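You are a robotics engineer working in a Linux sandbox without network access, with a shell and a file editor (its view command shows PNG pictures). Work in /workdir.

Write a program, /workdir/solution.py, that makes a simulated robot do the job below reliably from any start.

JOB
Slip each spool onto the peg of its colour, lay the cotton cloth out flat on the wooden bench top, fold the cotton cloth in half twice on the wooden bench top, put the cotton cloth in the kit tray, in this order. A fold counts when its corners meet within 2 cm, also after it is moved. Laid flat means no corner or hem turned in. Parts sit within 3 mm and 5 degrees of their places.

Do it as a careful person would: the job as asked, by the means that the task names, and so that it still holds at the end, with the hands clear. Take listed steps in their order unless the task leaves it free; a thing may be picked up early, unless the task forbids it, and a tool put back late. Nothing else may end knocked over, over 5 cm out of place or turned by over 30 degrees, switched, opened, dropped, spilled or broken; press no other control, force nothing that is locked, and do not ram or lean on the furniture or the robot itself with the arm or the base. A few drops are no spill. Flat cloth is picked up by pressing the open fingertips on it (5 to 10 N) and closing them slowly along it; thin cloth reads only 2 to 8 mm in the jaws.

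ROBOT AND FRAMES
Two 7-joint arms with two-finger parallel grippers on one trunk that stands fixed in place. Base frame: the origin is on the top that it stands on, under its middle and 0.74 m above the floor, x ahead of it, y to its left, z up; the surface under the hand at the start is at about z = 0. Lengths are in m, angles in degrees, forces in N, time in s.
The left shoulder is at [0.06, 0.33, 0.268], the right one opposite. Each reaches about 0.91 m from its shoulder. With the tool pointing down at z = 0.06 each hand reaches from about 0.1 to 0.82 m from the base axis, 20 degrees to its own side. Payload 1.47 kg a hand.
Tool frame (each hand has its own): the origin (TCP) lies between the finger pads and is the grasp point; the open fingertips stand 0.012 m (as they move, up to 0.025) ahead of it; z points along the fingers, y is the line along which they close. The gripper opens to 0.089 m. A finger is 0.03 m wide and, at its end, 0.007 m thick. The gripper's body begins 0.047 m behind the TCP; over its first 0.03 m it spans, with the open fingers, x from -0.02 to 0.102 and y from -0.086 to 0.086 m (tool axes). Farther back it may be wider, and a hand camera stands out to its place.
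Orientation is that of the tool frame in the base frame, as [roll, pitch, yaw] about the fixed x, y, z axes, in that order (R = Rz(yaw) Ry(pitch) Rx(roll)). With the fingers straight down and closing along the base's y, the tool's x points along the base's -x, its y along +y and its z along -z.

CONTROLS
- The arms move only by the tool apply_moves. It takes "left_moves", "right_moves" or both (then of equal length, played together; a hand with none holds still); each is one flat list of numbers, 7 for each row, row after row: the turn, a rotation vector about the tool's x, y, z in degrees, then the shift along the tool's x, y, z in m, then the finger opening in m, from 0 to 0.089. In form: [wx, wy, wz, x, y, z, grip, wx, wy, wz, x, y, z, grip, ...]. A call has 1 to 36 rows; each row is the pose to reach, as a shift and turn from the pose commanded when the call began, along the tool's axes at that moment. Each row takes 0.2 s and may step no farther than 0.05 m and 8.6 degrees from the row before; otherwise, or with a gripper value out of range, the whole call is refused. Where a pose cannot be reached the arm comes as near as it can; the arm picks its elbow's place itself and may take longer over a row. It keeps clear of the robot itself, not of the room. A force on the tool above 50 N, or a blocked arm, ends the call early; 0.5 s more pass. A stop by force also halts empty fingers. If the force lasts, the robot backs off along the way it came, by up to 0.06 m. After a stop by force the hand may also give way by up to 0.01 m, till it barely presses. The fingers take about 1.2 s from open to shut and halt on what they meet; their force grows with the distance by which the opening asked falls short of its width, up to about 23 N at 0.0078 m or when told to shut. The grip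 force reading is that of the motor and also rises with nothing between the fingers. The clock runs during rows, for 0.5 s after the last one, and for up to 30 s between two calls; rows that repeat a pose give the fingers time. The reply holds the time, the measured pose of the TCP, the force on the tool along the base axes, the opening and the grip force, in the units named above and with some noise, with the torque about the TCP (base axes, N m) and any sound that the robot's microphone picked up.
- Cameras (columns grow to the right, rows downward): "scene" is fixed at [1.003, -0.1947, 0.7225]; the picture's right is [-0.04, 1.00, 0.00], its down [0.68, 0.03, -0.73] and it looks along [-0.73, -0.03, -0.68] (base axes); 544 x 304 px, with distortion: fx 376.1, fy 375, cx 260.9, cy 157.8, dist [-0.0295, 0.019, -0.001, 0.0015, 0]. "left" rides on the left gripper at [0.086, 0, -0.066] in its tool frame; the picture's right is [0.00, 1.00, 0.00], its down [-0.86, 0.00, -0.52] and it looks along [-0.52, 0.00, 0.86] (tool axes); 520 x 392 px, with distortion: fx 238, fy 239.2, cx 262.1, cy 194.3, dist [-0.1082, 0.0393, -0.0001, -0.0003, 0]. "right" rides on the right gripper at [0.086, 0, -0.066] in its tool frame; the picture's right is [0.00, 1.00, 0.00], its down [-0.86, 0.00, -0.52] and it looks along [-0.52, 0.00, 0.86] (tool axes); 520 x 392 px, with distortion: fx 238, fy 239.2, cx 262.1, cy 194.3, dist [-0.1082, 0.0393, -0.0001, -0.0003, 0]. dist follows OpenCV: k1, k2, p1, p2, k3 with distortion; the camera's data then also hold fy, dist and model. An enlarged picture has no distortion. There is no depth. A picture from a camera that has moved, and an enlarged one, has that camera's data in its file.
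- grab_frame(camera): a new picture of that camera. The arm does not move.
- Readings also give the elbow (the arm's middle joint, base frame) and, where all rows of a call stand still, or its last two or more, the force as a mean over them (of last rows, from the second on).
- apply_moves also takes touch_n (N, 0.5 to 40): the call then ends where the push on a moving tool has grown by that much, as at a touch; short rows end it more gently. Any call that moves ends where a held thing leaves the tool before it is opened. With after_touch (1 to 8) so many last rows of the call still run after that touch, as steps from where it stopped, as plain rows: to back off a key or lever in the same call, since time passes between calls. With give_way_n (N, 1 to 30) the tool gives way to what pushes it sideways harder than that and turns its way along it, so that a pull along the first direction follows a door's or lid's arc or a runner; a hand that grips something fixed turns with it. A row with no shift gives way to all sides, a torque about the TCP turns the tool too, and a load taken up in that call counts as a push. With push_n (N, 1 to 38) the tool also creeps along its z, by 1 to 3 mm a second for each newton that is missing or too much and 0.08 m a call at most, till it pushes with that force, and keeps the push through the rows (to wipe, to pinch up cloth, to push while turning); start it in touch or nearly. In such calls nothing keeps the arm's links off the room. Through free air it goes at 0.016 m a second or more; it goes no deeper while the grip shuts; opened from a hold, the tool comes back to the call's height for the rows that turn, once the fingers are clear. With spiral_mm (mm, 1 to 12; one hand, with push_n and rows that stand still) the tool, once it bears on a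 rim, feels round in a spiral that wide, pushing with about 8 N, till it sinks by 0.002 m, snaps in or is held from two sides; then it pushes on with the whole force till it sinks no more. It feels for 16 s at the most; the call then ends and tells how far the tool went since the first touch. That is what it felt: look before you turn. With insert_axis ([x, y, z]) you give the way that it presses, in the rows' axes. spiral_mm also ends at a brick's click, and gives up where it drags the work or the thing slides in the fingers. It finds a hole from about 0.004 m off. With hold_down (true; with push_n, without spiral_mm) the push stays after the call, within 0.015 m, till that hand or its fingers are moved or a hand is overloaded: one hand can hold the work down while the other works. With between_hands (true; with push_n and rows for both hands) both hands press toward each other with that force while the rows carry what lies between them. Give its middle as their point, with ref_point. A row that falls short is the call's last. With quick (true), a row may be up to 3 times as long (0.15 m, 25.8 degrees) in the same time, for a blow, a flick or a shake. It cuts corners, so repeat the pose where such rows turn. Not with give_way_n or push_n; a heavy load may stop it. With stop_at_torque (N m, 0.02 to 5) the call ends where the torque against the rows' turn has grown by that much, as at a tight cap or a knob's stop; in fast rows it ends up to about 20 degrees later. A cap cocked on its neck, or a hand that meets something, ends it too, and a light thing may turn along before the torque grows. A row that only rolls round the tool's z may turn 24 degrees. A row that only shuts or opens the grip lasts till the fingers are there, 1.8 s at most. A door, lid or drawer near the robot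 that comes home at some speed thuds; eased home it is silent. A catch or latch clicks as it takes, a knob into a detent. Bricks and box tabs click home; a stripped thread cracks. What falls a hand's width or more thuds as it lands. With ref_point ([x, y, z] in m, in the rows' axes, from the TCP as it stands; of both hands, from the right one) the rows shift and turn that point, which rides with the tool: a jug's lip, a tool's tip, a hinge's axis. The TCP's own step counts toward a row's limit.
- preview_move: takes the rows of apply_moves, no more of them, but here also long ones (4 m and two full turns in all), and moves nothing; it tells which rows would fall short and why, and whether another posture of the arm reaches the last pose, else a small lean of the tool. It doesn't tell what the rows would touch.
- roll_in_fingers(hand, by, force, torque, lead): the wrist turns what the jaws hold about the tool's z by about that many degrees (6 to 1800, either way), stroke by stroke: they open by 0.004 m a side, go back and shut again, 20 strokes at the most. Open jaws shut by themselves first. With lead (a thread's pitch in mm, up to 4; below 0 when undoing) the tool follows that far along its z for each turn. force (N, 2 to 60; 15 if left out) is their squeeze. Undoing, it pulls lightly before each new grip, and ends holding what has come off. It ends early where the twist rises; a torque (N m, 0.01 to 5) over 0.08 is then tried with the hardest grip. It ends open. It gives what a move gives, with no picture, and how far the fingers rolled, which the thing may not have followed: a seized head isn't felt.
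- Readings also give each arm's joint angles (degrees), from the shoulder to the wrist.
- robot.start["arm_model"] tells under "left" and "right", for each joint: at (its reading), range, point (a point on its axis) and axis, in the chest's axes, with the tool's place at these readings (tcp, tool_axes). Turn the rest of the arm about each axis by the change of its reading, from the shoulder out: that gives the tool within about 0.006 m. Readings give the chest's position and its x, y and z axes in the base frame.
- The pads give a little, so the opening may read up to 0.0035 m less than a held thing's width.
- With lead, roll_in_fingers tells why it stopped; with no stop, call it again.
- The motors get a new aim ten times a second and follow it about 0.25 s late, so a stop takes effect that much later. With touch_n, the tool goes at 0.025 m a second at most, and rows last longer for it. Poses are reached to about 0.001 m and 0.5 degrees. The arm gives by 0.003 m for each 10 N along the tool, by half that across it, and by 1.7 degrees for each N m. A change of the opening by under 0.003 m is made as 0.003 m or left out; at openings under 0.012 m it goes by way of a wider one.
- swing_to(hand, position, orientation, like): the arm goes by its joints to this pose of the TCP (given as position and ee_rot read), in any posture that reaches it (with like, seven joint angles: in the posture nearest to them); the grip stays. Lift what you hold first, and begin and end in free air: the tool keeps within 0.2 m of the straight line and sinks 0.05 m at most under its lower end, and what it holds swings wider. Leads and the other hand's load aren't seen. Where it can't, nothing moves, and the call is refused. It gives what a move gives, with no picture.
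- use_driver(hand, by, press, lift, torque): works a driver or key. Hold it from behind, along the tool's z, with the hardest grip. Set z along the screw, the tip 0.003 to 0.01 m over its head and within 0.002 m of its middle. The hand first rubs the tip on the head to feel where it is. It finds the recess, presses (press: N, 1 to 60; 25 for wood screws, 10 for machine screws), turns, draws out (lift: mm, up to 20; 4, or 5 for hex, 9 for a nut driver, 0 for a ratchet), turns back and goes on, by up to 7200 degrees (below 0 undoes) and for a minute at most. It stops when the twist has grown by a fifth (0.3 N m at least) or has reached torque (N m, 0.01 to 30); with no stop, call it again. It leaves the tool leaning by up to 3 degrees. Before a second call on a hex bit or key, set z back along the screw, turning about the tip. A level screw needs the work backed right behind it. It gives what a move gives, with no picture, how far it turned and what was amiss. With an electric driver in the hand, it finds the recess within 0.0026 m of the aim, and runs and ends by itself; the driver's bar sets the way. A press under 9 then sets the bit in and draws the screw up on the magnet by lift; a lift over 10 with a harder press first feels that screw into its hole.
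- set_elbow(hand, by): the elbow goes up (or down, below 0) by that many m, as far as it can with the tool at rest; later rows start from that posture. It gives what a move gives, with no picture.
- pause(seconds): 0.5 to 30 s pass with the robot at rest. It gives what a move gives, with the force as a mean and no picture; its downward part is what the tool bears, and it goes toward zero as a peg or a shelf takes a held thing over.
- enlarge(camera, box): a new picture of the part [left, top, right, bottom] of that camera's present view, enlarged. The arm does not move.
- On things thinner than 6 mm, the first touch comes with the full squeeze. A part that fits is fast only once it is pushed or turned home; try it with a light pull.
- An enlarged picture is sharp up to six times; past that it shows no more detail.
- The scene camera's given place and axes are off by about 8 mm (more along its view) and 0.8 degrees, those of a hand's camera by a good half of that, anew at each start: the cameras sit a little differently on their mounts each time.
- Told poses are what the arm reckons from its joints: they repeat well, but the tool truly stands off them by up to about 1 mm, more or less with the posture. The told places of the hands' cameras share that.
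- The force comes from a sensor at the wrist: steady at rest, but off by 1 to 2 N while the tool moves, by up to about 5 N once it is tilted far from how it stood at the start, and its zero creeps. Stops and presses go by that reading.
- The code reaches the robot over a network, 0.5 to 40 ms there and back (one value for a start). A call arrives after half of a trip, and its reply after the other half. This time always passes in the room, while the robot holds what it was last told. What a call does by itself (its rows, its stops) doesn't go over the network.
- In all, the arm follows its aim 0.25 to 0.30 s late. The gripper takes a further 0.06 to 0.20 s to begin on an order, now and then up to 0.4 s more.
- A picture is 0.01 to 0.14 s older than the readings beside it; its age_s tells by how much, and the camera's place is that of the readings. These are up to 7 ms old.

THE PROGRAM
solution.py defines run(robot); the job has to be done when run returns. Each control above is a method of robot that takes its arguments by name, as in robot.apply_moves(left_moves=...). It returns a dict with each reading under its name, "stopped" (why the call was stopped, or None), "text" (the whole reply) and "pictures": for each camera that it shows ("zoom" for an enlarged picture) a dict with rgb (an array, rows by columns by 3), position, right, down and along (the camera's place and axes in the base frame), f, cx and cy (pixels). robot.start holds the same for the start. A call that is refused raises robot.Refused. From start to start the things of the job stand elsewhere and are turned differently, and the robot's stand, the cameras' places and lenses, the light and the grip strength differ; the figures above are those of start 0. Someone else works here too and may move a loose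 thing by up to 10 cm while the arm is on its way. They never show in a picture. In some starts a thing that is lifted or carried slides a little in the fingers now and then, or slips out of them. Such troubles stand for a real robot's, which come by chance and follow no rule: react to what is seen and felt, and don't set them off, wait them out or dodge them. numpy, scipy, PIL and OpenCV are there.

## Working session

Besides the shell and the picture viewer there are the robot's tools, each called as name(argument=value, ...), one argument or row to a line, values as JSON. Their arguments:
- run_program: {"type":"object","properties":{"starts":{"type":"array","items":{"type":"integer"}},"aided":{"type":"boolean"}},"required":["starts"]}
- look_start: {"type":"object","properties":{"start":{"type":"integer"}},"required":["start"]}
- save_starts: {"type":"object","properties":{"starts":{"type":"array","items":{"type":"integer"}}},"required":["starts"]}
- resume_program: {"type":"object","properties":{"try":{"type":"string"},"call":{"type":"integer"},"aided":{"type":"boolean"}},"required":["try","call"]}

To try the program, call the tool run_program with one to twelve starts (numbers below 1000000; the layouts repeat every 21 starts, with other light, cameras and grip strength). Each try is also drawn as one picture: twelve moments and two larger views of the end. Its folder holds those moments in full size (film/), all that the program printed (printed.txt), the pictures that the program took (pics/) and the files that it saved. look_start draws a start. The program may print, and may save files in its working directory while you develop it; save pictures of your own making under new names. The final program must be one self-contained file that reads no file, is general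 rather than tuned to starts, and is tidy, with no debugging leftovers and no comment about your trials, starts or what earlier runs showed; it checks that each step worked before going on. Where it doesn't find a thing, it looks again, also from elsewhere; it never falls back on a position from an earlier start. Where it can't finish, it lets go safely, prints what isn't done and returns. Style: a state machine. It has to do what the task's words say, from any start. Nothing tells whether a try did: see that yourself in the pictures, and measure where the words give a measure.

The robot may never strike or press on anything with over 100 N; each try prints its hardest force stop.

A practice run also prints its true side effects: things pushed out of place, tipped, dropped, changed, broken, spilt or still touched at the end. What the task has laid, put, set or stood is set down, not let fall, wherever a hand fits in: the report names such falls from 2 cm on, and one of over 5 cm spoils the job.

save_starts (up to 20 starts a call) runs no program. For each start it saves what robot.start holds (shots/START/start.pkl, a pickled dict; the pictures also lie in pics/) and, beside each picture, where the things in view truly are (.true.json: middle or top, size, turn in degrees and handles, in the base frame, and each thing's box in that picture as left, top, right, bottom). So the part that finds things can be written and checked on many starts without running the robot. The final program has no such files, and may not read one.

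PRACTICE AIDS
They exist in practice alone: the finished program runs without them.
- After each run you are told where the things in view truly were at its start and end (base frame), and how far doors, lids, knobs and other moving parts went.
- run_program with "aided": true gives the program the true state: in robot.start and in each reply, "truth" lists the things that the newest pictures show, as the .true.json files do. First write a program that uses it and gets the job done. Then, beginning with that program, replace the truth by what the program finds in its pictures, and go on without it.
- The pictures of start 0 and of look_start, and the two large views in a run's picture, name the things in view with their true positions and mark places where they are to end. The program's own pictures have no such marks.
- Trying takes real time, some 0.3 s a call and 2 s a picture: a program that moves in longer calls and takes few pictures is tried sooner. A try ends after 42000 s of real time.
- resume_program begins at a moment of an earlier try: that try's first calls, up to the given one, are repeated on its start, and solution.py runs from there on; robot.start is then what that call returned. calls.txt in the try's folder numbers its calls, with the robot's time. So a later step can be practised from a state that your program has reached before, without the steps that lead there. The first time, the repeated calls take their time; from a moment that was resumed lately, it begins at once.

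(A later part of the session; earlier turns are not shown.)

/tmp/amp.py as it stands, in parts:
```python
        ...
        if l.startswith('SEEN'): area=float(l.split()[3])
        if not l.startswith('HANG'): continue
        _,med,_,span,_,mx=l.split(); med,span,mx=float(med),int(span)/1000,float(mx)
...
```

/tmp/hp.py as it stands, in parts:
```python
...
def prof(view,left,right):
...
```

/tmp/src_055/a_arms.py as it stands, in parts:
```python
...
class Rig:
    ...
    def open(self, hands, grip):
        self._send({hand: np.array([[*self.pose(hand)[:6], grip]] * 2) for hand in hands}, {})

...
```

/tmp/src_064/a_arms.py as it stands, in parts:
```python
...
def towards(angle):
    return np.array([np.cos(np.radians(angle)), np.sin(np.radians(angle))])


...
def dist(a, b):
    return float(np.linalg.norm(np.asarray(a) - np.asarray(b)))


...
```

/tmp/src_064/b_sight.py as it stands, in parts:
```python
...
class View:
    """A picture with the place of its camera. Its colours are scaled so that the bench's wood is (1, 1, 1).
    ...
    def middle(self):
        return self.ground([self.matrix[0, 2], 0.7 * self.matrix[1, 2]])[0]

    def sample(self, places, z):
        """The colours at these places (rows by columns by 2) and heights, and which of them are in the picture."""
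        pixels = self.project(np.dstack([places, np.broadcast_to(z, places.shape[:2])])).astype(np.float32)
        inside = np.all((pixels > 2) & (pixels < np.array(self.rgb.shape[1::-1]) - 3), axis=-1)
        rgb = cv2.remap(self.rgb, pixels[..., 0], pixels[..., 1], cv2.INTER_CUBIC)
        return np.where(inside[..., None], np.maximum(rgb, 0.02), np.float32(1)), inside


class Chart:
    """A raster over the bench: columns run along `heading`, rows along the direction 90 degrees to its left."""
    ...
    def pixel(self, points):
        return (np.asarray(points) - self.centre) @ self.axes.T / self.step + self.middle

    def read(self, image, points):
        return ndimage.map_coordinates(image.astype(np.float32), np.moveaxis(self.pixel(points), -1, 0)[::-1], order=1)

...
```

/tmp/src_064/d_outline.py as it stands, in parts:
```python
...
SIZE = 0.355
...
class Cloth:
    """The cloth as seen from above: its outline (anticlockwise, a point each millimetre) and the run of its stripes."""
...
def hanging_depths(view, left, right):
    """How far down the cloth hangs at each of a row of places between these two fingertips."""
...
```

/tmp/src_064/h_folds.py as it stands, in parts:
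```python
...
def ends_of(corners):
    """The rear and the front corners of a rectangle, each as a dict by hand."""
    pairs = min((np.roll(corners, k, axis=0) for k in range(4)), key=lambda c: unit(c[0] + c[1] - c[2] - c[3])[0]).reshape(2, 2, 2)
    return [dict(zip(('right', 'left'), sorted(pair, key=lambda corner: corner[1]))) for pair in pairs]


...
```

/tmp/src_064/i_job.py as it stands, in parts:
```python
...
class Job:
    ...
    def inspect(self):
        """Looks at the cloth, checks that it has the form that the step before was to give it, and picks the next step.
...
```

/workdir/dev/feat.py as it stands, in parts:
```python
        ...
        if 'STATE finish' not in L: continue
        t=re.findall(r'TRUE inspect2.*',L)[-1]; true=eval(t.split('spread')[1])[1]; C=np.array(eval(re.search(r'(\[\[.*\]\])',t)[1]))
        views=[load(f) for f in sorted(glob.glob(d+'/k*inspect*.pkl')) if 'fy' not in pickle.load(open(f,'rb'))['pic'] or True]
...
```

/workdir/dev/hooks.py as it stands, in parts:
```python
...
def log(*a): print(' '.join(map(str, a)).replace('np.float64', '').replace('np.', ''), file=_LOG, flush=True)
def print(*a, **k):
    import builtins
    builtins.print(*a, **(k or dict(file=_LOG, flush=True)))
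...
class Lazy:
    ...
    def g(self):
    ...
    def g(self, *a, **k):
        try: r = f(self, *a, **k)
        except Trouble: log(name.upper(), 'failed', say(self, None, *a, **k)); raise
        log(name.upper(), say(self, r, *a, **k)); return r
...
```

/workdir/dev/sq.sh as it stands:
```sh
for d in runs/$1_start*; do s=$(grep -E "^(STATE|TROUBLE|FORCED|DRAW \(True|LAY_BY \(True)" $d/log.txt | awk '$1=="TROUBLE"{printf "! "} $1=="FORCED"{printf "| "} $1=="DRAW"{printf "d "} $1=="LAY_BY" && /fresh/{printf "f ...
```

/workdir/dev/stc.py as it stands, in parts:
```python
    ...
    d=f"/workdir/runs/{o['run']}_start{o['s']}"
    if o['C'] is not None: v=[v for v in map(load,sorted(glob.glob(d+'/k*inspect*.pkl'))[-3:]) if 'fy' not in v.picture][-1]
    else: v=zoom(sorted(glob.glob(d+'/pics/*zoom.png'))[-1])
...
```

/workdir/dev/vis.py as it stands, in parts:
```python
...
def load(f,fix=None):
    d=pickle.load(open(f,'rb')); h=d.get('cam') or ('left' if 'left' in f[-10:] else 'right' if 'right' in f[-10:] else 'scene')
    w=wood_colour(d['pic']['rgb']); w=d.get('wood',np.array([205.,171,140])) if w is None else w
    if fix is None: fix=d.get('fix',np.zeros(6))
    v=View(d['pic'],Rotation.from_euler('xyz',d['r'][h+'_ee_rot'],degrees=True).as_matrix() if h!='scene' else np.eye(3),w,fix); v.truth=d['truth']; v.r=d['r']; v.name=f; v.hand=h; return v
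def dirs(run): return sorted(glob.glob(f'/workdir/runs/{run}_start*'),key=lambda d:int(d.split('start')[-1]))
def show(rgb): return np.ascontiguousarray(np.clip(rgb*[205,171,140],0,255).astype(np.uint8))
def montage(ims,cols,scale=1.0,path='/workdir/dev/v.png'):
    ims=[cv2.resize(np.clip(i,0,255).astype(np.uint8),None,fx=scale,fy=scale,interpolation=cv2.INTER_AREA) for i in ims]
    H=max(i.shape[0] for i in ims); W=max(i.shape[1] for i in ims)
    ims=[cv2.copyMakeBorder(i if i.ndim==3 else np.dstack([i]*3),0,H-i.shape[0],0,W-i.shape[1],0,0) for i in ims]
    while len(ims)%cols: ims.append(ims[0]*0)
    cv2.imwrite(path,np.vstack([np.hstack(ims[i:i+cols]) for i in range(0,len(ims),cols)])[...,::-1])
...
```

```bash
cd /workdir; sed -i "s/if not l.startswith('HANG'): continue/if not l.startswith('HANG') or len(l.split())!=6: continue/" /tmp/amp.py; python3 /tmp/amp.py 052 053 054 055 056 057 064
```

```text
0.50 057_199 area 0.57 span 0.341 med 0.186 max 0.231 end +0.014 zmin  -739 open 0.32 more 8
0.59 064_523 area 0.60 span 0.249 med 0.297 max 0.315 end -0.079 zmin     1 open 0.78 more 1
0.59 064_523 area 0.55 span 0.306 med 0.242 max 0.264 end -0.079 zmin     1 open 0.74 more 2
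0.59 064_522 area 0.52 span 0.280 med 0.267 max 0.276 end -0.079 zmin     1 open 0.67 more 3
0.60 064_530 area 0.59 span 0.306 med 0.246 max 0.261 end -0.080 zmin     1 open 0.81 more 4
0.60 057_194 area 0.34 span 0.268 med 0.282 max 0.354 end -0.079 zmin     1 open 0.59 more 3
0.60 064_522 area 0.74 span 0.294 med 0.258 max 0.279 end -0.079 zmin     1 open 0.81 more 10
0.60 053_162 area 0.22 span 0.283 med 0.269 max 0.306 end -0.079 zmin     1 open 0.75 more 1
0.60 064_530 area 0.71 span 0.330 med 0.231 max 0.246 end -0.080 zmin     1 open 0.67 more 2
0.61 064_530 area 0.86 span 0.335 med 0.228 max 0.243 end +0.013 zmin   -96 open 0.78 more 0
0.61 053_152 area 0.45 span 0.265 med 0.290 max 0.300 end -0.079 zmin     1 open 0.81 more 1
0.61 064_530 area 0.93 span 0.321 med 0.240 max 0.258 end -0.080 zmin     1 open 0.88 more 1
0.61 057_195 area 0.80 span 0.314 med 0.246 max 0.279 end -0.079 zmin     1 open 0.82 more 8
0.61 064_529 area 0.46 span 0.307 med 0.252 max 0.315 end -0.079 zmin     1 open 0.50 more 2
0.61 064_520 area 0.50 span 0.335 med 0.231 max 0.351 end -0.079 zmin     1 open 0.41 more 2
0.62 053_171 area 0.43 span 0.286 med 0.273 max 0.297 end -0.079 zmin     1 open 0.74 more 1
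0.62 053_183 area 0.22 span 0.288 med 0.272 max 0.288 end -0.079 zmin     1 open 0.77 more 1
0.63 064_521 area 0.42 span 0.292 med 0.270 max 0.354 end -0.079 zmin     1 open 0.58 more 2
0.63 057_198 area 0.46 span 0.321 med 0.246 max 0.300 end -0.079 zmin     1 open 0.66 more 1
0.63 064_522 area 0.87 span 0.310 med 0.255 max 0.261 end -0.079 zmin     1 open 0.87 more 6
0.63 064_530 area 0.73 span 0.330 med 0.240 max 0.249 end -0.080 zmin     1 open 0.69 more 5
0.63 064_523 area 0.39 span 0.284 med 0.279 max 0.303 end -0.079 zmin     1 open 0.66 more 1
0.63 057_194 area 0.67 span 0.297 med 0.267 max 0.312 end -0.079 zmin     1 open 0.87 more 1
0.63 053_132 area 0.43 span 0.301 med 0.264 max 0.297 end -0.079 zmin     1 open 0.70 more 1
0.63 064_530 area 0.65 span 0.333 med 0.240 max 0.255 end -0.080 zmin     1 open 0.70 more 1
0.64 064_523 area 0.38 span 0.278 med 0.288 max 0.351 end -0.079 zmin     1 open 0.61 more 2
0.64 057_197 area 0.27 span 0.287 med 0.279 max 0.291 end -0.079 zmin     1 open 0.85 more 1
0.64 064_522 area 0.89 span 0.289 med 0.279 max 0.282 end -0.079 zmin     1 open 0.89 more 7
0.64 064_522 area 0.97 span 0.314 med 0.258 max 0.264 end -0.079 zmin     1 open 0.86 more 9
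0.64 064_530 area 0.77 span 0.311 med 0.261 max 0.276 end -0.080 zmin     1 open 0.76 more 6
0.64 064_530 area 0.54 span 0.326 med 0.249 max 0.282 end -0.080 zmin     1 open 0.78 more 7
0.64 064_522 area 0.67 span 0.291 med 0.279 max 0.288 end -0.079 zmin     1 open 0.81 more 3
0.65 064_530 area 0.79 span 0.313 med 0.261 max 0.279 end -0.080 zmin     1 open 0.72 more 3
0.65 057_195 area 0.42 span 0.267 med 0.306 max 0.312 end -0.079 zmin     1 open 0.64 more 8
0.65 064_522 area 0.99 span 0.337 med 0.243 max 0.258 end +0.014 zmin   -85 open 0.76 more 1
0.65 064_521 area 0.67 span 0.294 med 0.279 max 0.294 end +0.014 zmin  -110 open 0.74 more 0
0.65 064_528 area 0.55 span 0.272 med 0.303 max 0.318 end -0.079 zmin     1 open 0.71 more 2
0.66 064_529 area 0.45 span 0.278 med 0.297 max 0.309 end -0.079 zmin     2 open 0.73 more 2
0.66 064_525 area 0.48 span 0.281 med 0.294 max 0.303 end +0.014 zmin  -109 open 0.69 more 0
0.66 054_143 area 0.46 span 0.279 med 0.297 max 0.303 end +0.014 zmin   -93 open 0.66 more 1
0.66 064_522 area 0.92 span 0.341 med 0.243 max 0.252 end +0.014 zmin   -93 open 0.76 more 0
0.66 064_530 area 0.68 span 0.333 med 0.249 max 0.264 end -0.080 zmin     1 open 0.79 more 4
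0.66 064_521 area 0.38 span 0.346 med 0.240 max 0.306 end +0.014 zmin  -739 open 0.43 more 0
0.67 064_522 area 0.85 span 0.333 med 0.252 max 0.258 end +0.014 zmin  -107 open 0.66 more 8
0.67 064_527 area 0.77 span 0.316 med 0.266 max 0.285 end +0.014 zmin  -127 open 0.66 more 0
0.67 064_530 area 0.77 span 0.323 med 0.261 max 0.273 end +0.013 zmin   -86 open 0.72 more 3
0.67 064_530 area 0.80 span 0.328 med 0.258 max 0.288 end +0.013 zmin   -98 open 0.76 more 0
0.67 064_523 area 0.98 span 0.332 med 0.255 max 0.282 end +0.014 zmin   -58 open 0.85 more 0
0.67 054_175 area 0.28 span 0.307 med 0.276 max 0.288 end +0.014 zmin   -79 open 0.80 more 0
0.68 053_111 area 0.45 span 0.306 med 0.278 max 0.321 end +0.014 zmin  -163 open 0.52 more 6
0.68 064_523 area 0.28 span 0.320 med 0.267 max 0.279 end +0.014 zmin   -95 open 0.78 more 0
0.68 053_150 area 0.68 span 0.313 med 0.273 max 0.300 end +0.014 zmin  -105 open 0.71 more 0
0.68 053_132 area 0.69 span 0.307 med 0.279 max 0.285 end +0.014 zmin  -105 open 0.70 more 0
0.68 064_529 area 0.89 span 0.332 med 0.258 max 0.264 end +0.014 zmin  -104 open 0.73 more 0
0.68 064_522 area 0.66 span 0.314 med 0.273 max 0.279 end +0.014 zmin   -81 open 0.80 more 2
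0.68 064_525 area 0.70 span 0.314 med 0.273 max 0.276 end +0.014 zmin  -103 open 0.71 more 0
0.68 053_177 area 0.45 span 0.295 med 0.291 max 0.300 end +0.014 zmin  -101 open 0.66 more 1
0.68 057_196 area 0.27 span 0.302 med 0.285 max 0.306 end +0.014 zmin   -83 open 0.80 more 0
0.68 064_520 area 0.25 span 0.319 med 0.270 max 0.276 end +0.014 zmin  -104 open 0.72 more 0
0.68 057_192 area 0.45 span 0.282 med 0.306 max 0.318 end +0.014 zmin   -66 open 0.75 more 1
0.69 064_530 area 0.70 span 0.333 med 0.261 max 0.282 end +0.013 zmin   -83 open 0.77 more 0
0.69 064_523 area 0.64 span 0.330 med 0.264 max 0.282 end +0.014 zmin  -114 open 0.71 more 0
0.69 064_522 area 0.97 span 0.313 med 0.279 max 0.285 end +0.014 zmin   -70 open 0.82 more 0
0.70 064_528 area 0.98 span 0.329 med 0.267 max 0.282 end +0.014 zmin   -76 open 0.73 more 3
0.70 053_152 area 0.80 span 0.303 med 0.291 max 0.297 end +0.014 zmin   -89 open 0.79 more 0
0.70 064_523 area 0.73 span 0.328 med 0.270 max 0.288 end +0.014 zmin   -96 open 0.77 more 1
0.70 064_522 area 0.96 span 0.332 med 0.267 max 0.285 end +0.014 zmin   -71 open 0.81 more 9
0.71 064_528 area 0.81 span 0.309 med 0.288 max 0.306 end +0.014 zmin  -103 open 0.71 more 2
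0.71 064_522 area 0.80 span 0.320 med 0.279 max 0.285 end +0.014 zmin   -86 open 0.76 more 10
0.71 064_522 area 0.92 span 0.331 med 0.270 max 0.291 end +0.014 zmin   -69 open 0.77 more 1
0.71 064_528 area 0.97 span 0.311 med 0.288 max 0.294 end +0.014 zmin   -72 open 0.81 more 0
0.71 064_528 area 0.88 span 0.306 med 0.294 max 0.300 end +0.014 zmin   -63 open 0.81 more 2
0.71 064_531 area 0.32 span 0.286 med 0.315 max 0.324 end +0.014 zmin   -52 open 0.88 more 0
0.71 053_174 area 0.82 span 0.330 med 0.273 max 0.288 end +0.014 zmin   -69 open 0.82 more 0
0.72 057_194 area 0.86 span 0.314 med 0.288 max 0.306 end +0.014 zmin   -70 open 0.81 more 0
0.72 064_529 area 0.62 span 0.311 med 0.291 max 0.315 end +0.014 zmin  -103 open 0.73 more 0
0.72 057_195 area 0.80 span 0.300 med 0.303 max 0.309 end +0.014 zmin  -105 open 0.71 more 7
0.72 064_530 area 0.98 span 0.330 med 0.276 max 0.309 end +0.013 zmin  -105 open 0.76 more 0
0.72 064_531 area 0.46 span 0.323 med 0.282 max 0.300 end +0.014 zmin  -103 open 0.69 more 1
0.73 064_520 area 0.82 span 0.321 med 0.285 max 0.297 end +0.014 zmin   -96 open 0.76 more 0
0.73 057_193 area 0.66 span 0.299 med 0.306 max 0.309 end +0.014 zmin  -104 open 0.74 more 0
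0.73 053_141 area 0.68 span 0.328 med 0.279 max 0.291 end +0.014 zmin   -74 open 0.79 more 0
0.73 064_528 area 0.97 span 0.339 med 0.270 max 0.285 end +0.014 zmin   -96 open 0.77 more 1
0.73 064_528 area 1.00 span 0.325 med 0.282 max 0.303 end +0.014 zmin   -68 open 0.82 more 0
0.73 064_525 area 0.61 span 0.310 med 0.297 max 0.303 end +0.014 zmin  -114 open 0.69 more 0
0.73 064_522 area 0.79 span 0.324 med 0.285 max 0.285 end +0.014 zmin   -88 open 0.75 more 2
0.73 064_524 area 0.27 span 0.342 med 0.270 max 0.294 end +0.014 zmin   -70 open 0.82 more 0
0.73 053_177 area 0.89 span 0.328 med 0.282 max 0.291 end +0.014 zmin   -71 open 0.81 more 0
0.73 064_526 area 0.57 span 0.328 med 0.282 max 0.294 end +0.014 zmin  -102 open 0.76 more 0
0.73 064_530 area 0.92 span 0.339 med 0.273 max 0.285 end +0.013 zmin  -136 open 0.64 more 2
0.74 064_529 area 0.72 span 0.300 med 0.309 max 0.312 end +0.014 zmin   -66 open 0.74 more 1
0.74 064_527 area 0.67 span 0.315 med 0.297 max 0.303 end +0.014 zmin   -94 open 0.83 more 0
0.75 057_191 area 0.69 span 0.310 med 0.303 max 0.309 end +0.014 zmin   -99 open 0.77 more 0
0.75 064_528 area 0.98 span 0.311 med 0.303 max 0.309 end +0.014 zmin  -102 open 0.72 more 0
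0.75 064_529 area 0.71 span 0.306 med 0.309 max 0.315 end +0.014 zmin   -86 open 0.80 more 0
0.75 064_526 area 0.26 span 0.329 med 0.288 max 0.294 end +0.014 zmin   -69 open 0.81 more 0
0.75 064_528 area 0.98 span 0.323 med 0.294 max 0.306 end +0.014 zmin   -68 open 0.82 more 1
0.75 064_531 area 0.97 span 0.323 med 0.294 max 0.303 end +0.014 zmin   -68 open 0.82 more 0
0.75 064_523 area 0.76 span 0.328 med 0.290 max 0.294 end +0.014 zmin   -82 open 0.84 more 0
0.76 057_190 area 0.26 span 0.331 med 0.288 max 0.297 end +0.014 zmin   -69 open 0.80 more 0
0.76 057_195 area 0.99 span 0.322 med 0.297 max 0.306 end +0.014 zmin   -66 open 0.83 more 6
0.76 053_171 area 0.73 span 0.330 med 0.291 max 0.300 end +0.014 zmin  -106 open 0.71 more 0
0.76 064_528 area 0.70 span 0.330 med 0.291 max 0.303 end +0.014 zmin  -102 open 0.74 more 1
0.77 057_195 area 0.99 span 0.322 med 0.300 max 0.306 end +0.014 zmin   -68 open 0.82 more 7
0.77 057_195 area 0.99 span 0.323 med 0.300 max 0.303 end +0.014 zmin   -68 open 0.82 more 7
0.77 064_528 area 0.99 span 0.340 med 0.285 max 0.297 end +0.014 zmin   -66 open 0.82 more 4
0.77 053_162 area 0.73 span 0.330 med 0.294 max 0.309 end +0.014 zmin  -105 open 0.74 more 0
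0.77 057_195 area 0.99 span 0.324 med 0.300 max 0.303 end +0.014 zmin   -66 open 0.82 more 4
0.77 057_195 area 0.99 span 0.324 med 0.300 max 0.303 end +0.014 zmin   -67 open 0.84 more 2
0.77 057_195 area 0.99 span 0.324 med 0.300 max 0.303 end +0.014 zmin   -68 open 0.82 more 7
0.77 057_195 area 0.99 span 0.324 med 0.300 max 0.306 end +0.014 zmin   -66 open 0.82 more 7
0.77 057_195 area 0.99 span 0.331 med 0.294 max 0.306 end +0.014 zmin   -69 open 0.82 more 1
0.77 057_195 area 0.99 span 0.325 med 0.300 max 0.303 end +0.014 zmin   -67 open 0.82 more 7
0.77 057_195 area 0.99 span 0.325 med 0.300 max 0.303 end +0.014 zmin   -68 open 0.82 more 7
0.77 057_200 area 0.65 span 0.307 med 0.318 max 0.333 end +0.014 zmin  -102 open 0.73 more 0
0.77 057_198 area 0.66 span 0.313 med 0.312 max 0.330 end +0.014 zmin   -89 open 0.76 more 0
0.78 054_143 area 0.88 span 0.333 med 0.294 max 0.300 end +0.014 zmin   -71 open 0.82 more 0
0.78 057_195 area 0.99 span 0.333 med 0.294 max 0.303 end +0.014 zmin   -69 open 0.82 more 7
0.78 057_195 area 0.99 span 0.324 med 0.303 max 0.306 end +0.014 zmin   -66 open 0.84 more 7
0.78 057_192 area 0.87 span 0.328 med 0.300 max 0.309 end +0.014 zmin   -70 open 0.82 more 0
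0.78 057_195 area 0.99 span 0.325 med 0.303 max 0.306 end +0.014 zmin   -66 open 0.82 more 7
0.78 057_195 area 0.99 span 0.325 med 0.303 max 0.306 end +0.014 zmin   -67 open 0.83 more 7
0.78 064_525 area 0.80 span 0.335 med 0.294 max 0.306 end +0.014 zmin  -104 open 0.70 more 0
0.78 057_195 area 0.99 span 0.329 med 0.300 max 0.303 end +0.014 zmin   -68 open 0.82 more 7
0.78 064_524 area 0.56 span 0.343 med 0.288 max 0.297 end +0.014 zmin   -99 open 0.78 more 0
0.78 064_521 area 0.52 span 0.305 med 0.324 max 0.354 end +0.014 zmin   -92 open 0.68 more 1
0.78 057_195 area 0.99 span 0.333 med 0.297 max 0.306 end +0.014 zmin   -69 open 0.82 more 7
0.79 057_195 area 0.99 span 0.334 med 0.297 max 0.303 end +0.014 zmin   -68 open 0.82 more 7
0.79 057_195 area 0.99 span 0.331 med 0.300 max 0.309 end +0.014 zmin   -68 open 0.82 more 7
0.79 057_201 area 0.24 span 0.346 med 0.288 max 0.294 end +0.014 zmin   -87 open 0.80 more 0
0.79 057_195 area 0.99 span 0.333 med 0.300 max 0.312 end +0.014 zmin   -68 open 0.82 more 3
0.79 053_111 area 0.98 span 0.318 med 0.315 max 0.321 end +0.014 zmin   -68 open 0.83 more 4
0.80 057_195 area 0.99 span 0.340 med 0.297 max 0.306 end +0.014 zmin   -68 open 0.83 more 5
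0.80 053_183 area 0.74 span 0.327 med 0.309 max 0.321 end +0.014 zmin   -97 open 0.77 more 0
0.80 057_195 area 0.99 span 0.344 med 0.294 max 0.297 end +0.014 zmin   -69 open 0.83 more 7
0.81 053_111 area 0.98 span 0.320 med 0.318 max 0.321 end +0.014 zmin   -68 open 0.82 more 3
0.81 053_111 area 0.99 span 0.331 med 0.309 max 0.318 end +0.014 zmin   -69 open 0.83 more 2
0.81 064_528 area 0.99 span 0.341 med 0.300 max 0.309 end +0.014 zmin   -69 open 0.82 more 0
0.82 057_195 area 0.99 span 0.343 med 0.300 max 0.306 end +0.014 zmin   -69 open 0.82 more 7
0.82 053_111 area 0.91 span 0.334 med 0.309 max 0.321 end +0.014 zmin  -101 open 0.75 more 5
0.82 053_111 area 0.99 span 0.328 med 0.315 max 0.321 end +0.014 zmin   -68 open 0.81 more 1
0.82 057_195 area 0.98 span 0.338 med 0.306 max 0.312 end +0.014 zmin   -69 open 0.83 more 7
0.82 057_195 area 0.99 span 0.343 med 0.302 max 0.309 end +0.014 zmin   -69 open 0.83 more 7
0.82 064_521 area 0.80 span 0.323 med 0.321 max 0.351 end +0.014 zmin  -105 open 0.72 more 0
0.83 057_195 area 0.99 span 0.344 med 0.303 max 0.309 end +0.014 zmin   -69 open 0.82 more 7
0.83 057_195 area 0.99 span 0.344 med 0.303 max 0.312 end +0.014 zmin   -68 open 0.84 more 7
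0.83 064_521 area 0.87 span 0.331 med 0.315 max 0.351 end +0.014 zmin   -71 open 0.84 more 0
0.83 057_195 area 0.99 span 0.345 med 0.303 max 0.309 end +0.014 zmin   -68 open 0.82 more 7
0.83 057_197 area 0.84 span 0.329 med 0.318 max 0.330 end +0.014 zmin  -106 open 0.70 more 0
0.84 053_111 area 0.99 span 0.341 med 0.312 max 0.321 end +0.014 zmin   -68 open 0.82 more 0
237 115
```

```bash
cd /workdir/dev; cat > prof.py <<'E'
from vis import *
import re
rows=[]
for run in ['053','054','057','064']:
  for d in dirs(run):
    L=open(d+'/log.txt').read().splitlines()
    for f in sorted(glob.glob(d+'/k*_hang_scene.pkl')):
        n=int(f.split('/')[-1][1:4]); x=pickle.load(open(f,'rb'))
        i=next((k for k,l in enumerate(L) if l.startswith(f'TRUE hang call {n} ')),None)
        if i is None: continue
        v=View(x['pic'],np.eye(3),x['wood']); l,r=x['tips']; D=hanging_depths(v,l,r); span=dist(l,r)
        area=float([y for y in L[:i] if y.startswith('SEEN')][-1].split()[3])
        C=np.array(eval(re.search(r'(\[\[.*\]\])',L[i])[1])); z=np.sort(C[:,2])
        lay=next((y for y in L[i:i+40] if y.startswith('LAY_BY')),'')
        tr=[y for y in L[i:] if re.match('TRUE (inspect|trouble)',y)]
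        zm=np.array(eval(re.search(r'(\[\[.*\]\])',tr[0])[1]))[:,2].min() if tr else 0
        rows.append(dict(name=d.split('/')[-1].replace('start','')+f'@{n}',D=D,span=span,area=area,z=z,fresh='fresh' in lay,zm=zm))
pickle.dump(rows,open('/tmp/prof.pkl','wb'))
E
python3 prof.py; cat > prof2.py <<'E'
import pickle,numpy as np
R=[r for r in pickle.load(open('/tmp/prof.pkl','rb')) if not r['fresh']]
for r in R:
    D=r['D']; r['ratio']=r['span']*np.median(D)/.355**2; r['q']=np.percentile(D,[10,20,50,90,100]); r['hem']=r['z'][1]<75 and r['z'][2]>290
    r['even']=r['q'][1]/r['q'][4]
print(len(R),sum(r['hem'] for r in R))
print('hem: ratio',np.percentile([r['ratio'] for r in R if r['hem']],[0,2,5,10,25,50]).round(2),'even',np.percentile([r['even'] for r in R if r['hem']],[0,2,5,10,25,50]).round(2))
for r in sorted(R,key=lambda r:r['even']):
    if r['ratio']>0.49 and (not r['hem'] or r['even']<0.8): print(r['name'].ljust(12),'HEM' if r['hem'] else '   ',f"even {r['even']:.2f} ratio {r['ratio']:.2f} area {r['area']:.2f} span {r['span']:.3f}",(r['q']*1000).astype(int),r['z'],r['zm'])
E
python3 prof2.py
```

```text
201 114
hem: ratio [0.46 0.57 0.59 0.63 0.68 0.74] even [0.63 0.79 0.86 0.88 0.92 0.95]
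064_529@526      even 0.13 ratio 0.61 area 0.46 span 0.307 [ 20  40 252 303 315] [ 53 218 337 338] 1
064_520@149      even 0.38 ratio 0.61 area 0.50 span 0.335 [ 96 134 231 330 351] [ 94 335 336 337] 1
064_521@586      even 0.41 ratio 0.66 area 0.38 span 0.346 [117 126 240 297 306] [ 96 236 251 335] -739
064_521@353      even 0.61 ratio 0.62 area 0.42 span 0.292 [206 216 270 330 354] [ 59 172 335 343] 1
064_523@233  HEM even 0.63 ratio 0.64 area 0.38 span 0.278 [  8 220 288 327 351] [ 60  71 344 345] 1
064_521@334      even 0.65 ratio 0.50 area 0.47 span 0.347 [104 149 181 210 231] [103 267 336 338] 1
057_200@95       even 0.69 ratio 0.52 area 0.35 span 0.275 [ 62 183 237 255 264] [ 86 121 334 339] 1
057_198@107      even 0.70 ratio 0.63 area 0.46 span 0.321 [176 210 246 291 300] [ 65 203 321 352] 1
057_194@137  HEM even 0.71 ratio 0.60 area 0.34 span 0.268 [199 252 282 339 354] [ 59  69 336 355] 1
053_111@99       even 0.74 ratio 0.67 area 0.45 span 0.306 [233 237 277 315 321] [ 66 178 350 381] -163
064_522@104      even 0.75 ratio 0.51 area 0.30 span 0.302 [106 186 213 240 249] [ 65  94 324 332] 1
053_174@143      even 0.77 ratio 0.58 area 0.63 span 0.272 [  8 216 267 276 282] [ 63  79 343 356] 1
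057_194@175  HEM even 0.78 ratio 0.63 area 0.67 span 0.297 [234 243 267 297 312] [ 57  62 331 339] 1
057_192@104      even 0.78 ratio 0.54 area 0.43 span 0.229 [237 237 295 303 303] [ 48 158 333 336] 1
057_194@156      even 0.82 ratio 0.51 area 0.58 span 0.235 [218 240 273 291 294] [ 55 107 335 348] 1
053_162@83       even 0.82 ratio 0.60 area 0.22 span 0.283 [246 252 268 300 306] [ 66 103 333 346] 1
064_523@383      even 0.83 ratio 0.59 area 0.55 span 0.306 [184 218 241 261 264] [ 62 132 336 348] 1
064_530@542      even 0.84 ratio 0.64 area 0.54 span 0.326 [178 236 249 264 282] [ 58  95 335 336] 1
057_195@139      even 0.84 ratio 0.61 area 0.80 span 0.314 [169 234 246 273 279] [ 87 127 342 353] 1
064_528@123      even 0.85 ratio 0.65 area 0.55 span 0.272 [270 270 303 315 318] [ 60  97 334 334] 1
053_141@91       even 0.86 ratio 0.53 area 0.22 span 0.274 [215 231 243 252 270] [ 70 104 333 354] 1
053_132@100      even 0.87 ratio 0.63 area 0.43 span 0.301 [156 258 264 285 297] [ 66 122 351 372] 1
064_527@252      even 0.87 ratio 0.67 area 0.77 span 0.316 [246 249 265 282 285] [ 63  92 304 356] -127
064_530@696      even 0.88 ratio 0.61 area 0.86 span 0.335 [159 213 228 234 243] [ 64  89 348 349] -96
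064_522@574      even 0.88 ratio 0.59 area 0.52 span 0.280 [239 243 267 273 276] [ 90 109 347 356] 1
053_150@137      even 0.88 ratio 0.54 area 0.35 span 0.251 [190 252 270 285 285] [ 68  77 338 364] 1
064_530@324      even 0.90 ratio 0.60 area 0.71 span 0.330 [222 222 231 240 246] [ 88  91 304 364] 1
064_522@376      even 0.90 ratio 0.60 area 0.74 span 0.294 [249 252 258 273 279] [ 56  77 343 353] 1
053_150@155      even 0.90 ratio 0.49 area 0.73 span 0.307 [195 198 201 207 219] [116 130 341 355] 1
064_529@559      even 0.90 ratio 0.72 area 0.62 span 0.311 [285 285 291 309 315] [ 53  75 338 360] -103
064_530@646      even 0.91 ratio 0.74 area 0.92 span 0.339 [249 258 273 282 285] [ 66  79 328 336] -136
064_522@628      even 0.91 ratio 0.65 area 0.99 span 0.337 [ 90 234 243 255 258] [ 62  93 338 354] -85
064_531@128      even 0.91 ratio 0.72 area 0.46 span 0.323 [255 273 282 297 300] [ 58  96 353 377] -103
064_529@474      even 0.91 ratio 0.51 area 0.48 span 0.290 [210 213 222 231 234] [ 98 135 263 357] 1
064_528@643      even 0.91 ratio 0.73 area 0.97 span 0.339 [219 260 270 279 285] [ 53  87 351 360] -96
053_183@86       even 0.92 ratio 0.62 area 0.22 span 0.288 [261 264 271 282 288] [ 77 105 330 352] 1
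064_530@342      even 0.92 ratio 0.63 area 0.65 span 0.333 [231 234 240 252 255] [ 86 105 309 358] 1
064_530@596      even 0.92 ratio 0.66 area 0.68 span 0.333 [237 242 249 261 264] [ 66  83 321 325] 1
057_195@121      even 0.92 ratio 0.58 area 0.63 span 0.248 [272 282 294 303 306] [ 64  76 337 380] 1
064_523@82       even 0.92 ratio 0.68 area 0.28 span 0.320 [128 258 267 276 279] [ 51  88 342 350] -95
064_528@577      even 0.94 ratio 0.70 area 0.98 span 0.329 [257 264 267 276 282] [ 68  78 351 356] -76
064_522@357      even 0.94 ratio 0.52 area 0.57 span 0.242 [263 267 273 282 285] [ 49  99 333 347] 1
064_530@578      even 0.94 ratio 0.63 area 0.73 span 0.330 [228 233 240 246 249] [ 88  93 305 359] 1
064_525@293      even 0.94 ratio 0.73 area 0.61 span 0.310 [263 284 297 300 303] [ 50  84 338 342] -114
064_521@391      even 0.94 ratio 0.65 area 0.67 span 0.294 [265 276 279 291 294] [ 62 108 308 338] -110
064_522@470      even 0.94 ratio 0.67 area 0.85 span 0.333 [240 243 252 255 258] [ 64  80 318 321] -107
053_132@119      even 0.95 ratio 0.68 area 0.69 span 0.307 [258 270 279 285 285] [ 52  75 337 343] -105
064_522@201      even 0.95 ratio 0.66 area 0.92 span 0.341 [200 239 243 249 252] [ 70  83 317 320] -93
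064_530@614      even 0.96 ratio 0.67 area 0.77 span 0.323 [258 261 261 267 273] [ 69  76 331 332] -86
064_520@82       even 0.96 ratio 0.68 area 0.25 span 0.319 [257 264 270 276 276] [ 70  78 346 351] -104
064_525@555      even 0.96 ratio 0.66 area 0.48 span 0.281 [190 291 294 300 303] [ 51  89 335 335] -109
057_195@102      even 0.96 ratio 0.65 area 0.42 span 0.267 [ 74 300 306 309 312] [ 54  81 342 350] 1
064_529@225      even 0.97 ratio 0.68 area 0.89 span 0.332 [248 255 258 261 264] [ 86  89 365 366] -104
064_525@119      even 0.97 ratio 0.68 area 0.70 span 0.314 [266 267 273 276 276] [ 80  80 344 355] -103
```

```bash
cd /workdir; for d in runs/04[0-3]_start*; do awk -v n=$(basename $d) '/^TRUE inspect/{last=$0} /^STATE pat/{b=last; p=1} p&&/^TRUE inspect/&&$0!=b{sub(/.*call [0-9]+ /,"",b); a=$0; sub(/.*call [0-9]+ /,"",a); print n, b, "\n            ->", a; p=0}' $d/log.txt; done | head -50; grep -A3 -E "^SEEN inspect2.*-> spread" runs/064_start523/log.txt | grep -E "^(SEEN|TRUE)" | cut -c1-230; grep -E "^(TRUE inspect2|CLAMP \(True)" runs/064_start52[89]/log.txt | tail -20 | cut -c1-200
```

```text
041_start105 [[367, 162, 9], [367, 166, 7], [366, 165, 7], [372, 161, 14]] open 0.26 top 0.022 spread [4, 10] 
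            -> [[367, 162, 9], [367, 166, 7], [366, 165, 7], [372, 162, 13]] open 0.26 top 0.022 spread [4, 9]
041_start106 [[266, 461, 10], [277, 466, 13], [277, 466, 12], [267, 461, 12]] open 0.26 top 0.027 spread [2, 12] 
            -> [[265, 461, 8], [277, 466, 8], [276, 466, 7], [267, 461, 9]] open 0.26 top 0.027 spread [2, 13]
041_start107 [[372, 447, 19], [384, 447, 18], [384, 447, 17], [377, 447, 20]] open 0.23 top 0.028 spread [5, 12] 
            -> [[366, 464, 9], [381, 451, 8], [387, 449, 8], [367, 466, 9]] open 0.25 top 0.027 spread [6, 26]
041_start108 [[239, 437, 8], [241, 435, 7], [238, 433, 7], [246, 437, 11]] open 0.26 top 0.022 spread [4, 10] 
            -> [[239, 437, 8], [241, 435, 7], [238, 433, 7], [246, 437, 11]] open 0.26 top 0.022 spread [4, 10]
041_start110 [[269, 412, 8], [274, 417, 7], [271, 407, 9], [273, 411, 9]] open 0.23 top 0.035 spread [4, 11] 
            -> [[269, 412, 8], [274, 417, 7], [271, 407, 9], [273, 411, 9]] open 0.23 top 0.035 spread [4, 11]
041_start111 [[310, 435, 11], [317, 439, 10], [315, 440, 9], [318, 439, 7]] open 0.26 top 0.02 spread [3, 10] 
            -> [[310, 435, 9], [317, 440, 8], [315, 440, 7], [318, 439, 7]] open 0.26 top 0.02 spread [2, 9]
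041_start112 [[367, 330, 11], [368, 327, 12], [373, 329, 7], [370, 332, 10]] open 0.26 top 0.02 spread [4, 7] 
            -> [[367, 330, 10], [368, 327, 11], [373, 329, 7], [370, 332, 9]] open 0.26 top 0.02 spread [4, 7]
041_start113 [[311, 427, 8], [312, 426, 7], [303, 428, 10], [305, 430, 9]] open 0.26 top 0.026 spread [3, 10] 
            -> [[310, 427, 8], [312, 425, 7], [303, 428, 9], [305, 430, 9]] open 0.26 top 0.026 spread [3, 10]
041_start115 [[324, 403, 25], [328, 402, 25], [329, 403, 24], [326, 397, 24]] open 0.23 top 0.036 spread [4, 7] 
            -> [[322, 417, 10], [326, 410, 9], [331, 406, 8], [319, 418, 10]] open 0.25 top 0.029 spread [6, 17]
041_start115 [[315, 405, 7], [313, 404, 7], [318, 402, 11], [322, 398, 18]] open 0.26 top 0.021 spread [6, 15] 
            -> [[315, 405, 7], [313, 404, 7], [318, 402, 9], [322, 398, 17]] open 0.26 top 0.021 spread [5, 15]
041_start117 [[297, 389, 9], [300, 390, 9], [299, 391, 7], [305, 389, 10]] open 0.26 top 0.021 spread [3, 8] 
            -> [[297, 389, 9], [300, 390, 9], [299, 391, 7], [305, 389, 9]] open 0.26 top 0.021 spread [3, 8]
041_start124 [[294, 408, 23], [302, 406, 24], [296, 408, 21], [295, 405, 24]] open 0.24 top 0.029 spread [3, 8] 
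            -> [[294, 408, 23], [302, 406, 24], [296, 408, 21], [295, 405, 24]] open 0.24 top 0.029 spread [3, 8]
041_start272 [[386, 424, 12], [393, 424, 12], [391, 425, 11], [387, 420, 13]] open 0.23 top 0.037 spread [4, 7] 
            -> [[386, 425, 11], [393, 424, 10], [391, 426, 10], [387, 420, 11]] open 0.23 top 0.037 spread [5, 7]
SEEN inspect2 area 0.254 cut 0 ('corners', [[431, 181], [485, 357], [314, 407], [263, 240]], 'sides', [178, 184, 178, 174], 'gaps', [3, 3, 2, 1]) -> spread
TRUE inspect2 call 200 [[319, 405, 8], [316, 404, 8], [318, 404, 7], [318, 400, 16]] open 0.26 top 0.024 spread [2, 10]
SEEN inspect2 area 0.238 cut 0 ('corners', [[460, -147], [460, 30], [287, 29], [290, -144]], 'sides', [170, 177, 172, 173], 'gaps', [2, 2, 1, 1]) -> spread
TRUE inspect2 call 353 [[287, -144, 5], [288, -140, 6], [289, -143, 1], [285, -142, 5]] open 0.27 top 0.016 spread [4, 6]
SEEN inspect2 area 0.258 cut 0 ('corners', [[433, 185], [488, 358], [316, 411], [261, 238]], 'sides', [180, 181, 179, 182], 'gaps', [1, 2, 2, 11]) -> spread
TRUE inspect2 call 555 [[321, 401, 7], [321, 409, 7], [321, 407, 16], [326, 401, 7]] open 0.26 top 0.024 spread [8, 12]
runs/064_start528/log.txt:CLAMP (True, {'right': [644, -147], 'left': [641, 30]}, [(0.0023, 21.0), (0.0023, 22.2)])
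runs/064_start528/log.txt:TRUE inspect2 call 758 [[289, -149, 6], [297, -147, 6], [293, -146, 11], [287, -148, 1]] open 0.26 top 0.016 spread [6, 12]
runs/064_start528/log.txt:TRUE inspect2 call 769 [[590, 43, 3], [583, 39, 4], [587, 39, 8], [592, 42, 1]] open 0.26 top 0.015 spread [6, 10]
runs/064_start528/log.txt:TRUE inspect2 call 778 [[646, 31, -4], [640, 30, -1], [642, 28, 2], [637, 27, -17]] open 0.26 top 0.015 spread [7, 20]
runs/064_start528/log.txt:CLAMP (True, {'right': [643, -146], 'left': [646, 29]}, [(0.0034, 17.5), (0.0034, 17.0)])
runs/064_start528/log.txt:TRUE inspect2 call 790 [[270, 448, 11], [274, 448, 10], [273, 448, 7], [267, 441, 25]] open 0.26 top 0.025 spread [4, 20]
runs/064_start529/log.txt:CLAMP (True, {'right': [644, -148], 'left': [640, 29]}, [(0.002, 23.3), (0.002, 23.2)])
runs/064_start529/log.txt:TRUE inspect2 call 310 [[286, -143, 1], [291, -141, 12], [289, -141, 3], [289, -143, 2]] open 0.27 top 0.016 spread [3, 12]
runs/064_start529/log.txt:TRUE inspect2 call 321 [[589, 44, 1], [583, 42, 12], [586, 42, 3], [586, 44, 2]] open 0.26 top 0.018 spread [3, 13]
runs/064_start529/log.txt:TRUE inspect2 call 330 [[645, 33, -10], [642, 32, 11], [644, 31, 0], [645, 33, -1]] open 0.26 top 0.018 spread [9, 21]
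runs/064_start529/log.txt:CLAMP (True, {'right': [647, -143], 'left': [647, 31]}, [(0.0032, 27.9), (0.0036, 28.3)])
runs/064_start529/log.txt:TRUE inspect2 call 344 [[311, 448, 11], [315, 450, 7], [312, 446, 7], [313, 447, 8]] open 0.26 top 0.025 spread [4, 6]
runs/064_start529/log.txt:CLAMP (True, {'right': [643, -149], 'left': [642, 28]}, [(0.002, 18.2), (0.002, 18.7)])
runs/064_start529/log.txt:TRUE inspect2 call 646 [[283, -145, 1], [302, -131, 16], [289, -148, 2], [285, -147, 2]] open 0.26 top 0.016 spread [4, 28]
runs/064_start529/log.txt:TRUE inspect2 call 657 [[594, 42, 1], [576, 25, 16], [586, 44, 2], [591, 43, 2]] open 0.26 top 0.016 spread [5, 29]
runs/064_start529/log.txt:TRUE inspect2 call 666 [[648, 30, -9], [630, 18, 16], [643, 34, 0], [647, 32, -1]] open 0.26 top 0.016 spread [8, 33]
runs/064_start529/log.txt:CLAMP (True, {'right': [645, -146], 'left': [647, 32]}, [(0.0032, 20.6), (0.0036, 21.6)])
```

```bash
cd /workdir/dev; cat > fl.py <<'E'
from vis import *
import re
ims=[]
for d in dirs('064'):
    L=open(d+'/log.txt').read().splitlines()
    for i,l in enumerate(L):
        if re.match(r'SEEN inspect[12].*-> (spread|haul)',l) and not L[i-1].startswith('FORCED') or ('528' in d and l.endswith('finish') and l.startswith('SEEN')):
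            n=int(L[i+1].split()[3]); C=np.array(eval(re.search(r'(\[\[.*\]\])',L[i+1])[1]))
            fs=[f for f in sorted(glob.glob(d+'/k*inspect*.pkl')) if n-2<=int(f.split('/')[-1][1:4])<=n]
            v=[v for v in map(load,fs) if 'fy' not in v.picture][-1]
            c=Cloth(v,v.middle(),0.35); half=0.2 if c.area>0.05 else 0.125; ch=Chart(c.centre,half,half/240,-90)
            im=show(v.sample(ch.points,0.003)[0])
            for p in c.outline[::3]: cv2.circle(im,tuple(np.round(ch.pixel(p)).astype(int).tolist()),0,(0,255,0),-1)
            for p in C: cv2.circle(im,tuple(np.round(ch.pixel(p[:2]/1000)).astype(int).tolist()),3,(255,0,0),-1)
            im=im[::-1].copy(); cv2.putText(im,f"{d[-3:]} {n} {L[i+1].split('spread')[1]}",(3,20),0,0.7,(0,0,0),2); ims.append(im)
montage(ims,5,0.8)
E
python3 fl.py
```

```text
(no output)
```

View /workdir/dev/v.png

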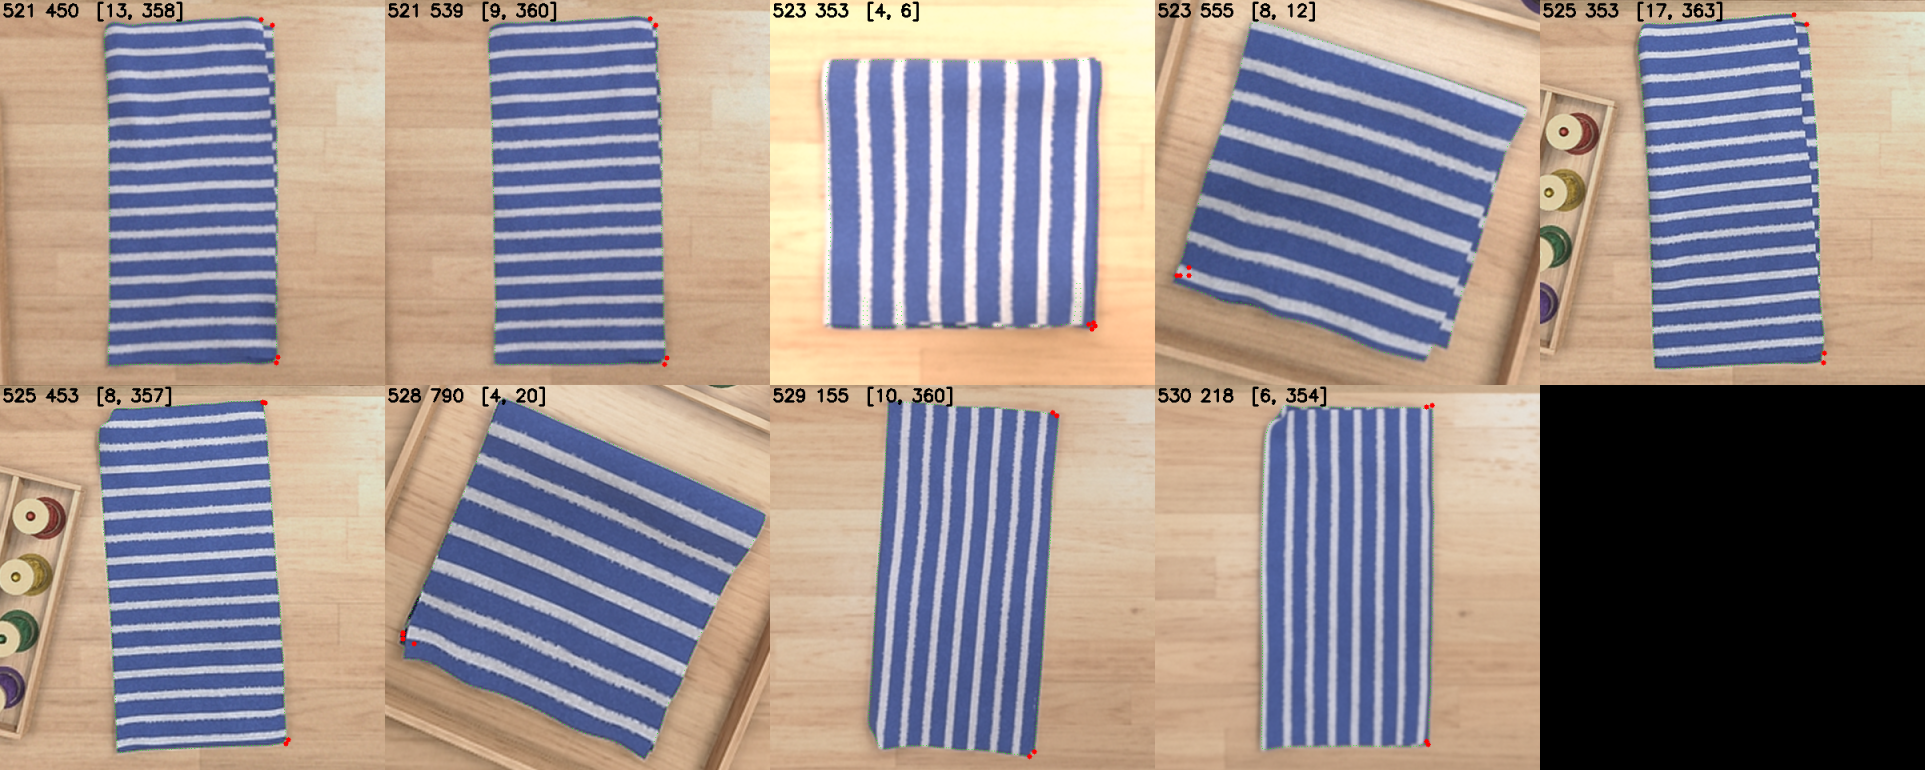

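```bash
cd /workdir/dev; cat > oc.py <<'E'
from vis import *
import re
out=pickle.load(open('/tmp/feat.pkl','rb')); rows=[]
def by(f):
    rear,front=ends_of(f['corners']); g=lambda p:int(round(f['gaps'][np.linalg.norm(f['corners']-p,axis=1).argmin()]))
    return dict(rr=g(rear['right']),fr=g(front['right']),rl=g(rear['left']),fl=g(front['left']))
for o in out:
    A=[a/SIZE**2 for a,f in o['f']]; i=max(k for k,a in enumerate(A) if a>0.4)
    S=[by(f) for a,f in o['f'] if 0.4<a/SIZE**2<0.6][-2:]; P=[by(f) for a,f in o['f'][i+1:-1]]
    f=o['f'][-1][1]; K=f['corners']; k=np.argmax((K-K.mean(0))@towards(128))
    if o['C'] is not None: assert k==np.linalg.norm(K-o['C'][:,:2].mean(0)/1000,axis=1).argmin(),o['s']
    op=[max(s['rr'],s['fr']) for s in S]; cr=[max(s['rl'],s['fl']) for s in S]; st=[P[0]['rr']]+[p['fl'] for p in P[1:]]
    rows.append((o['true'],max(op+st+[f['gaps'][k]]),f"{o['s']:3d} T{o['true']:3d} strip open {op} crease {cr} | packet stack {st} other {[max(p.values()) for p in P]} | stowed stack {f['gaps'][k]:.1f} other {np.delete(f['gaps'],k).max():.0f}"))
for t,m,r in sorted(rows):
    if t>=15 or m>=5.5: print(r)
print(len(rows))
E
python3 oc.py
```

```text
Traceback (most recent call last):
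  File "/workdir/dev/oc.py", line 11, in <module>
    if o['C'] is not None: assert k==np.linalg.norm(K-o['C'][:,:2].mean(0)/1000,axis=1).argmin(),o['s']
                                  ^^^^^^^^^^^^^^^^^^^^^^^^^^^^^^^^^^^^^^^^^^^^^^^^^^^^^^^^^^^^^^
AssertionError: 141
```

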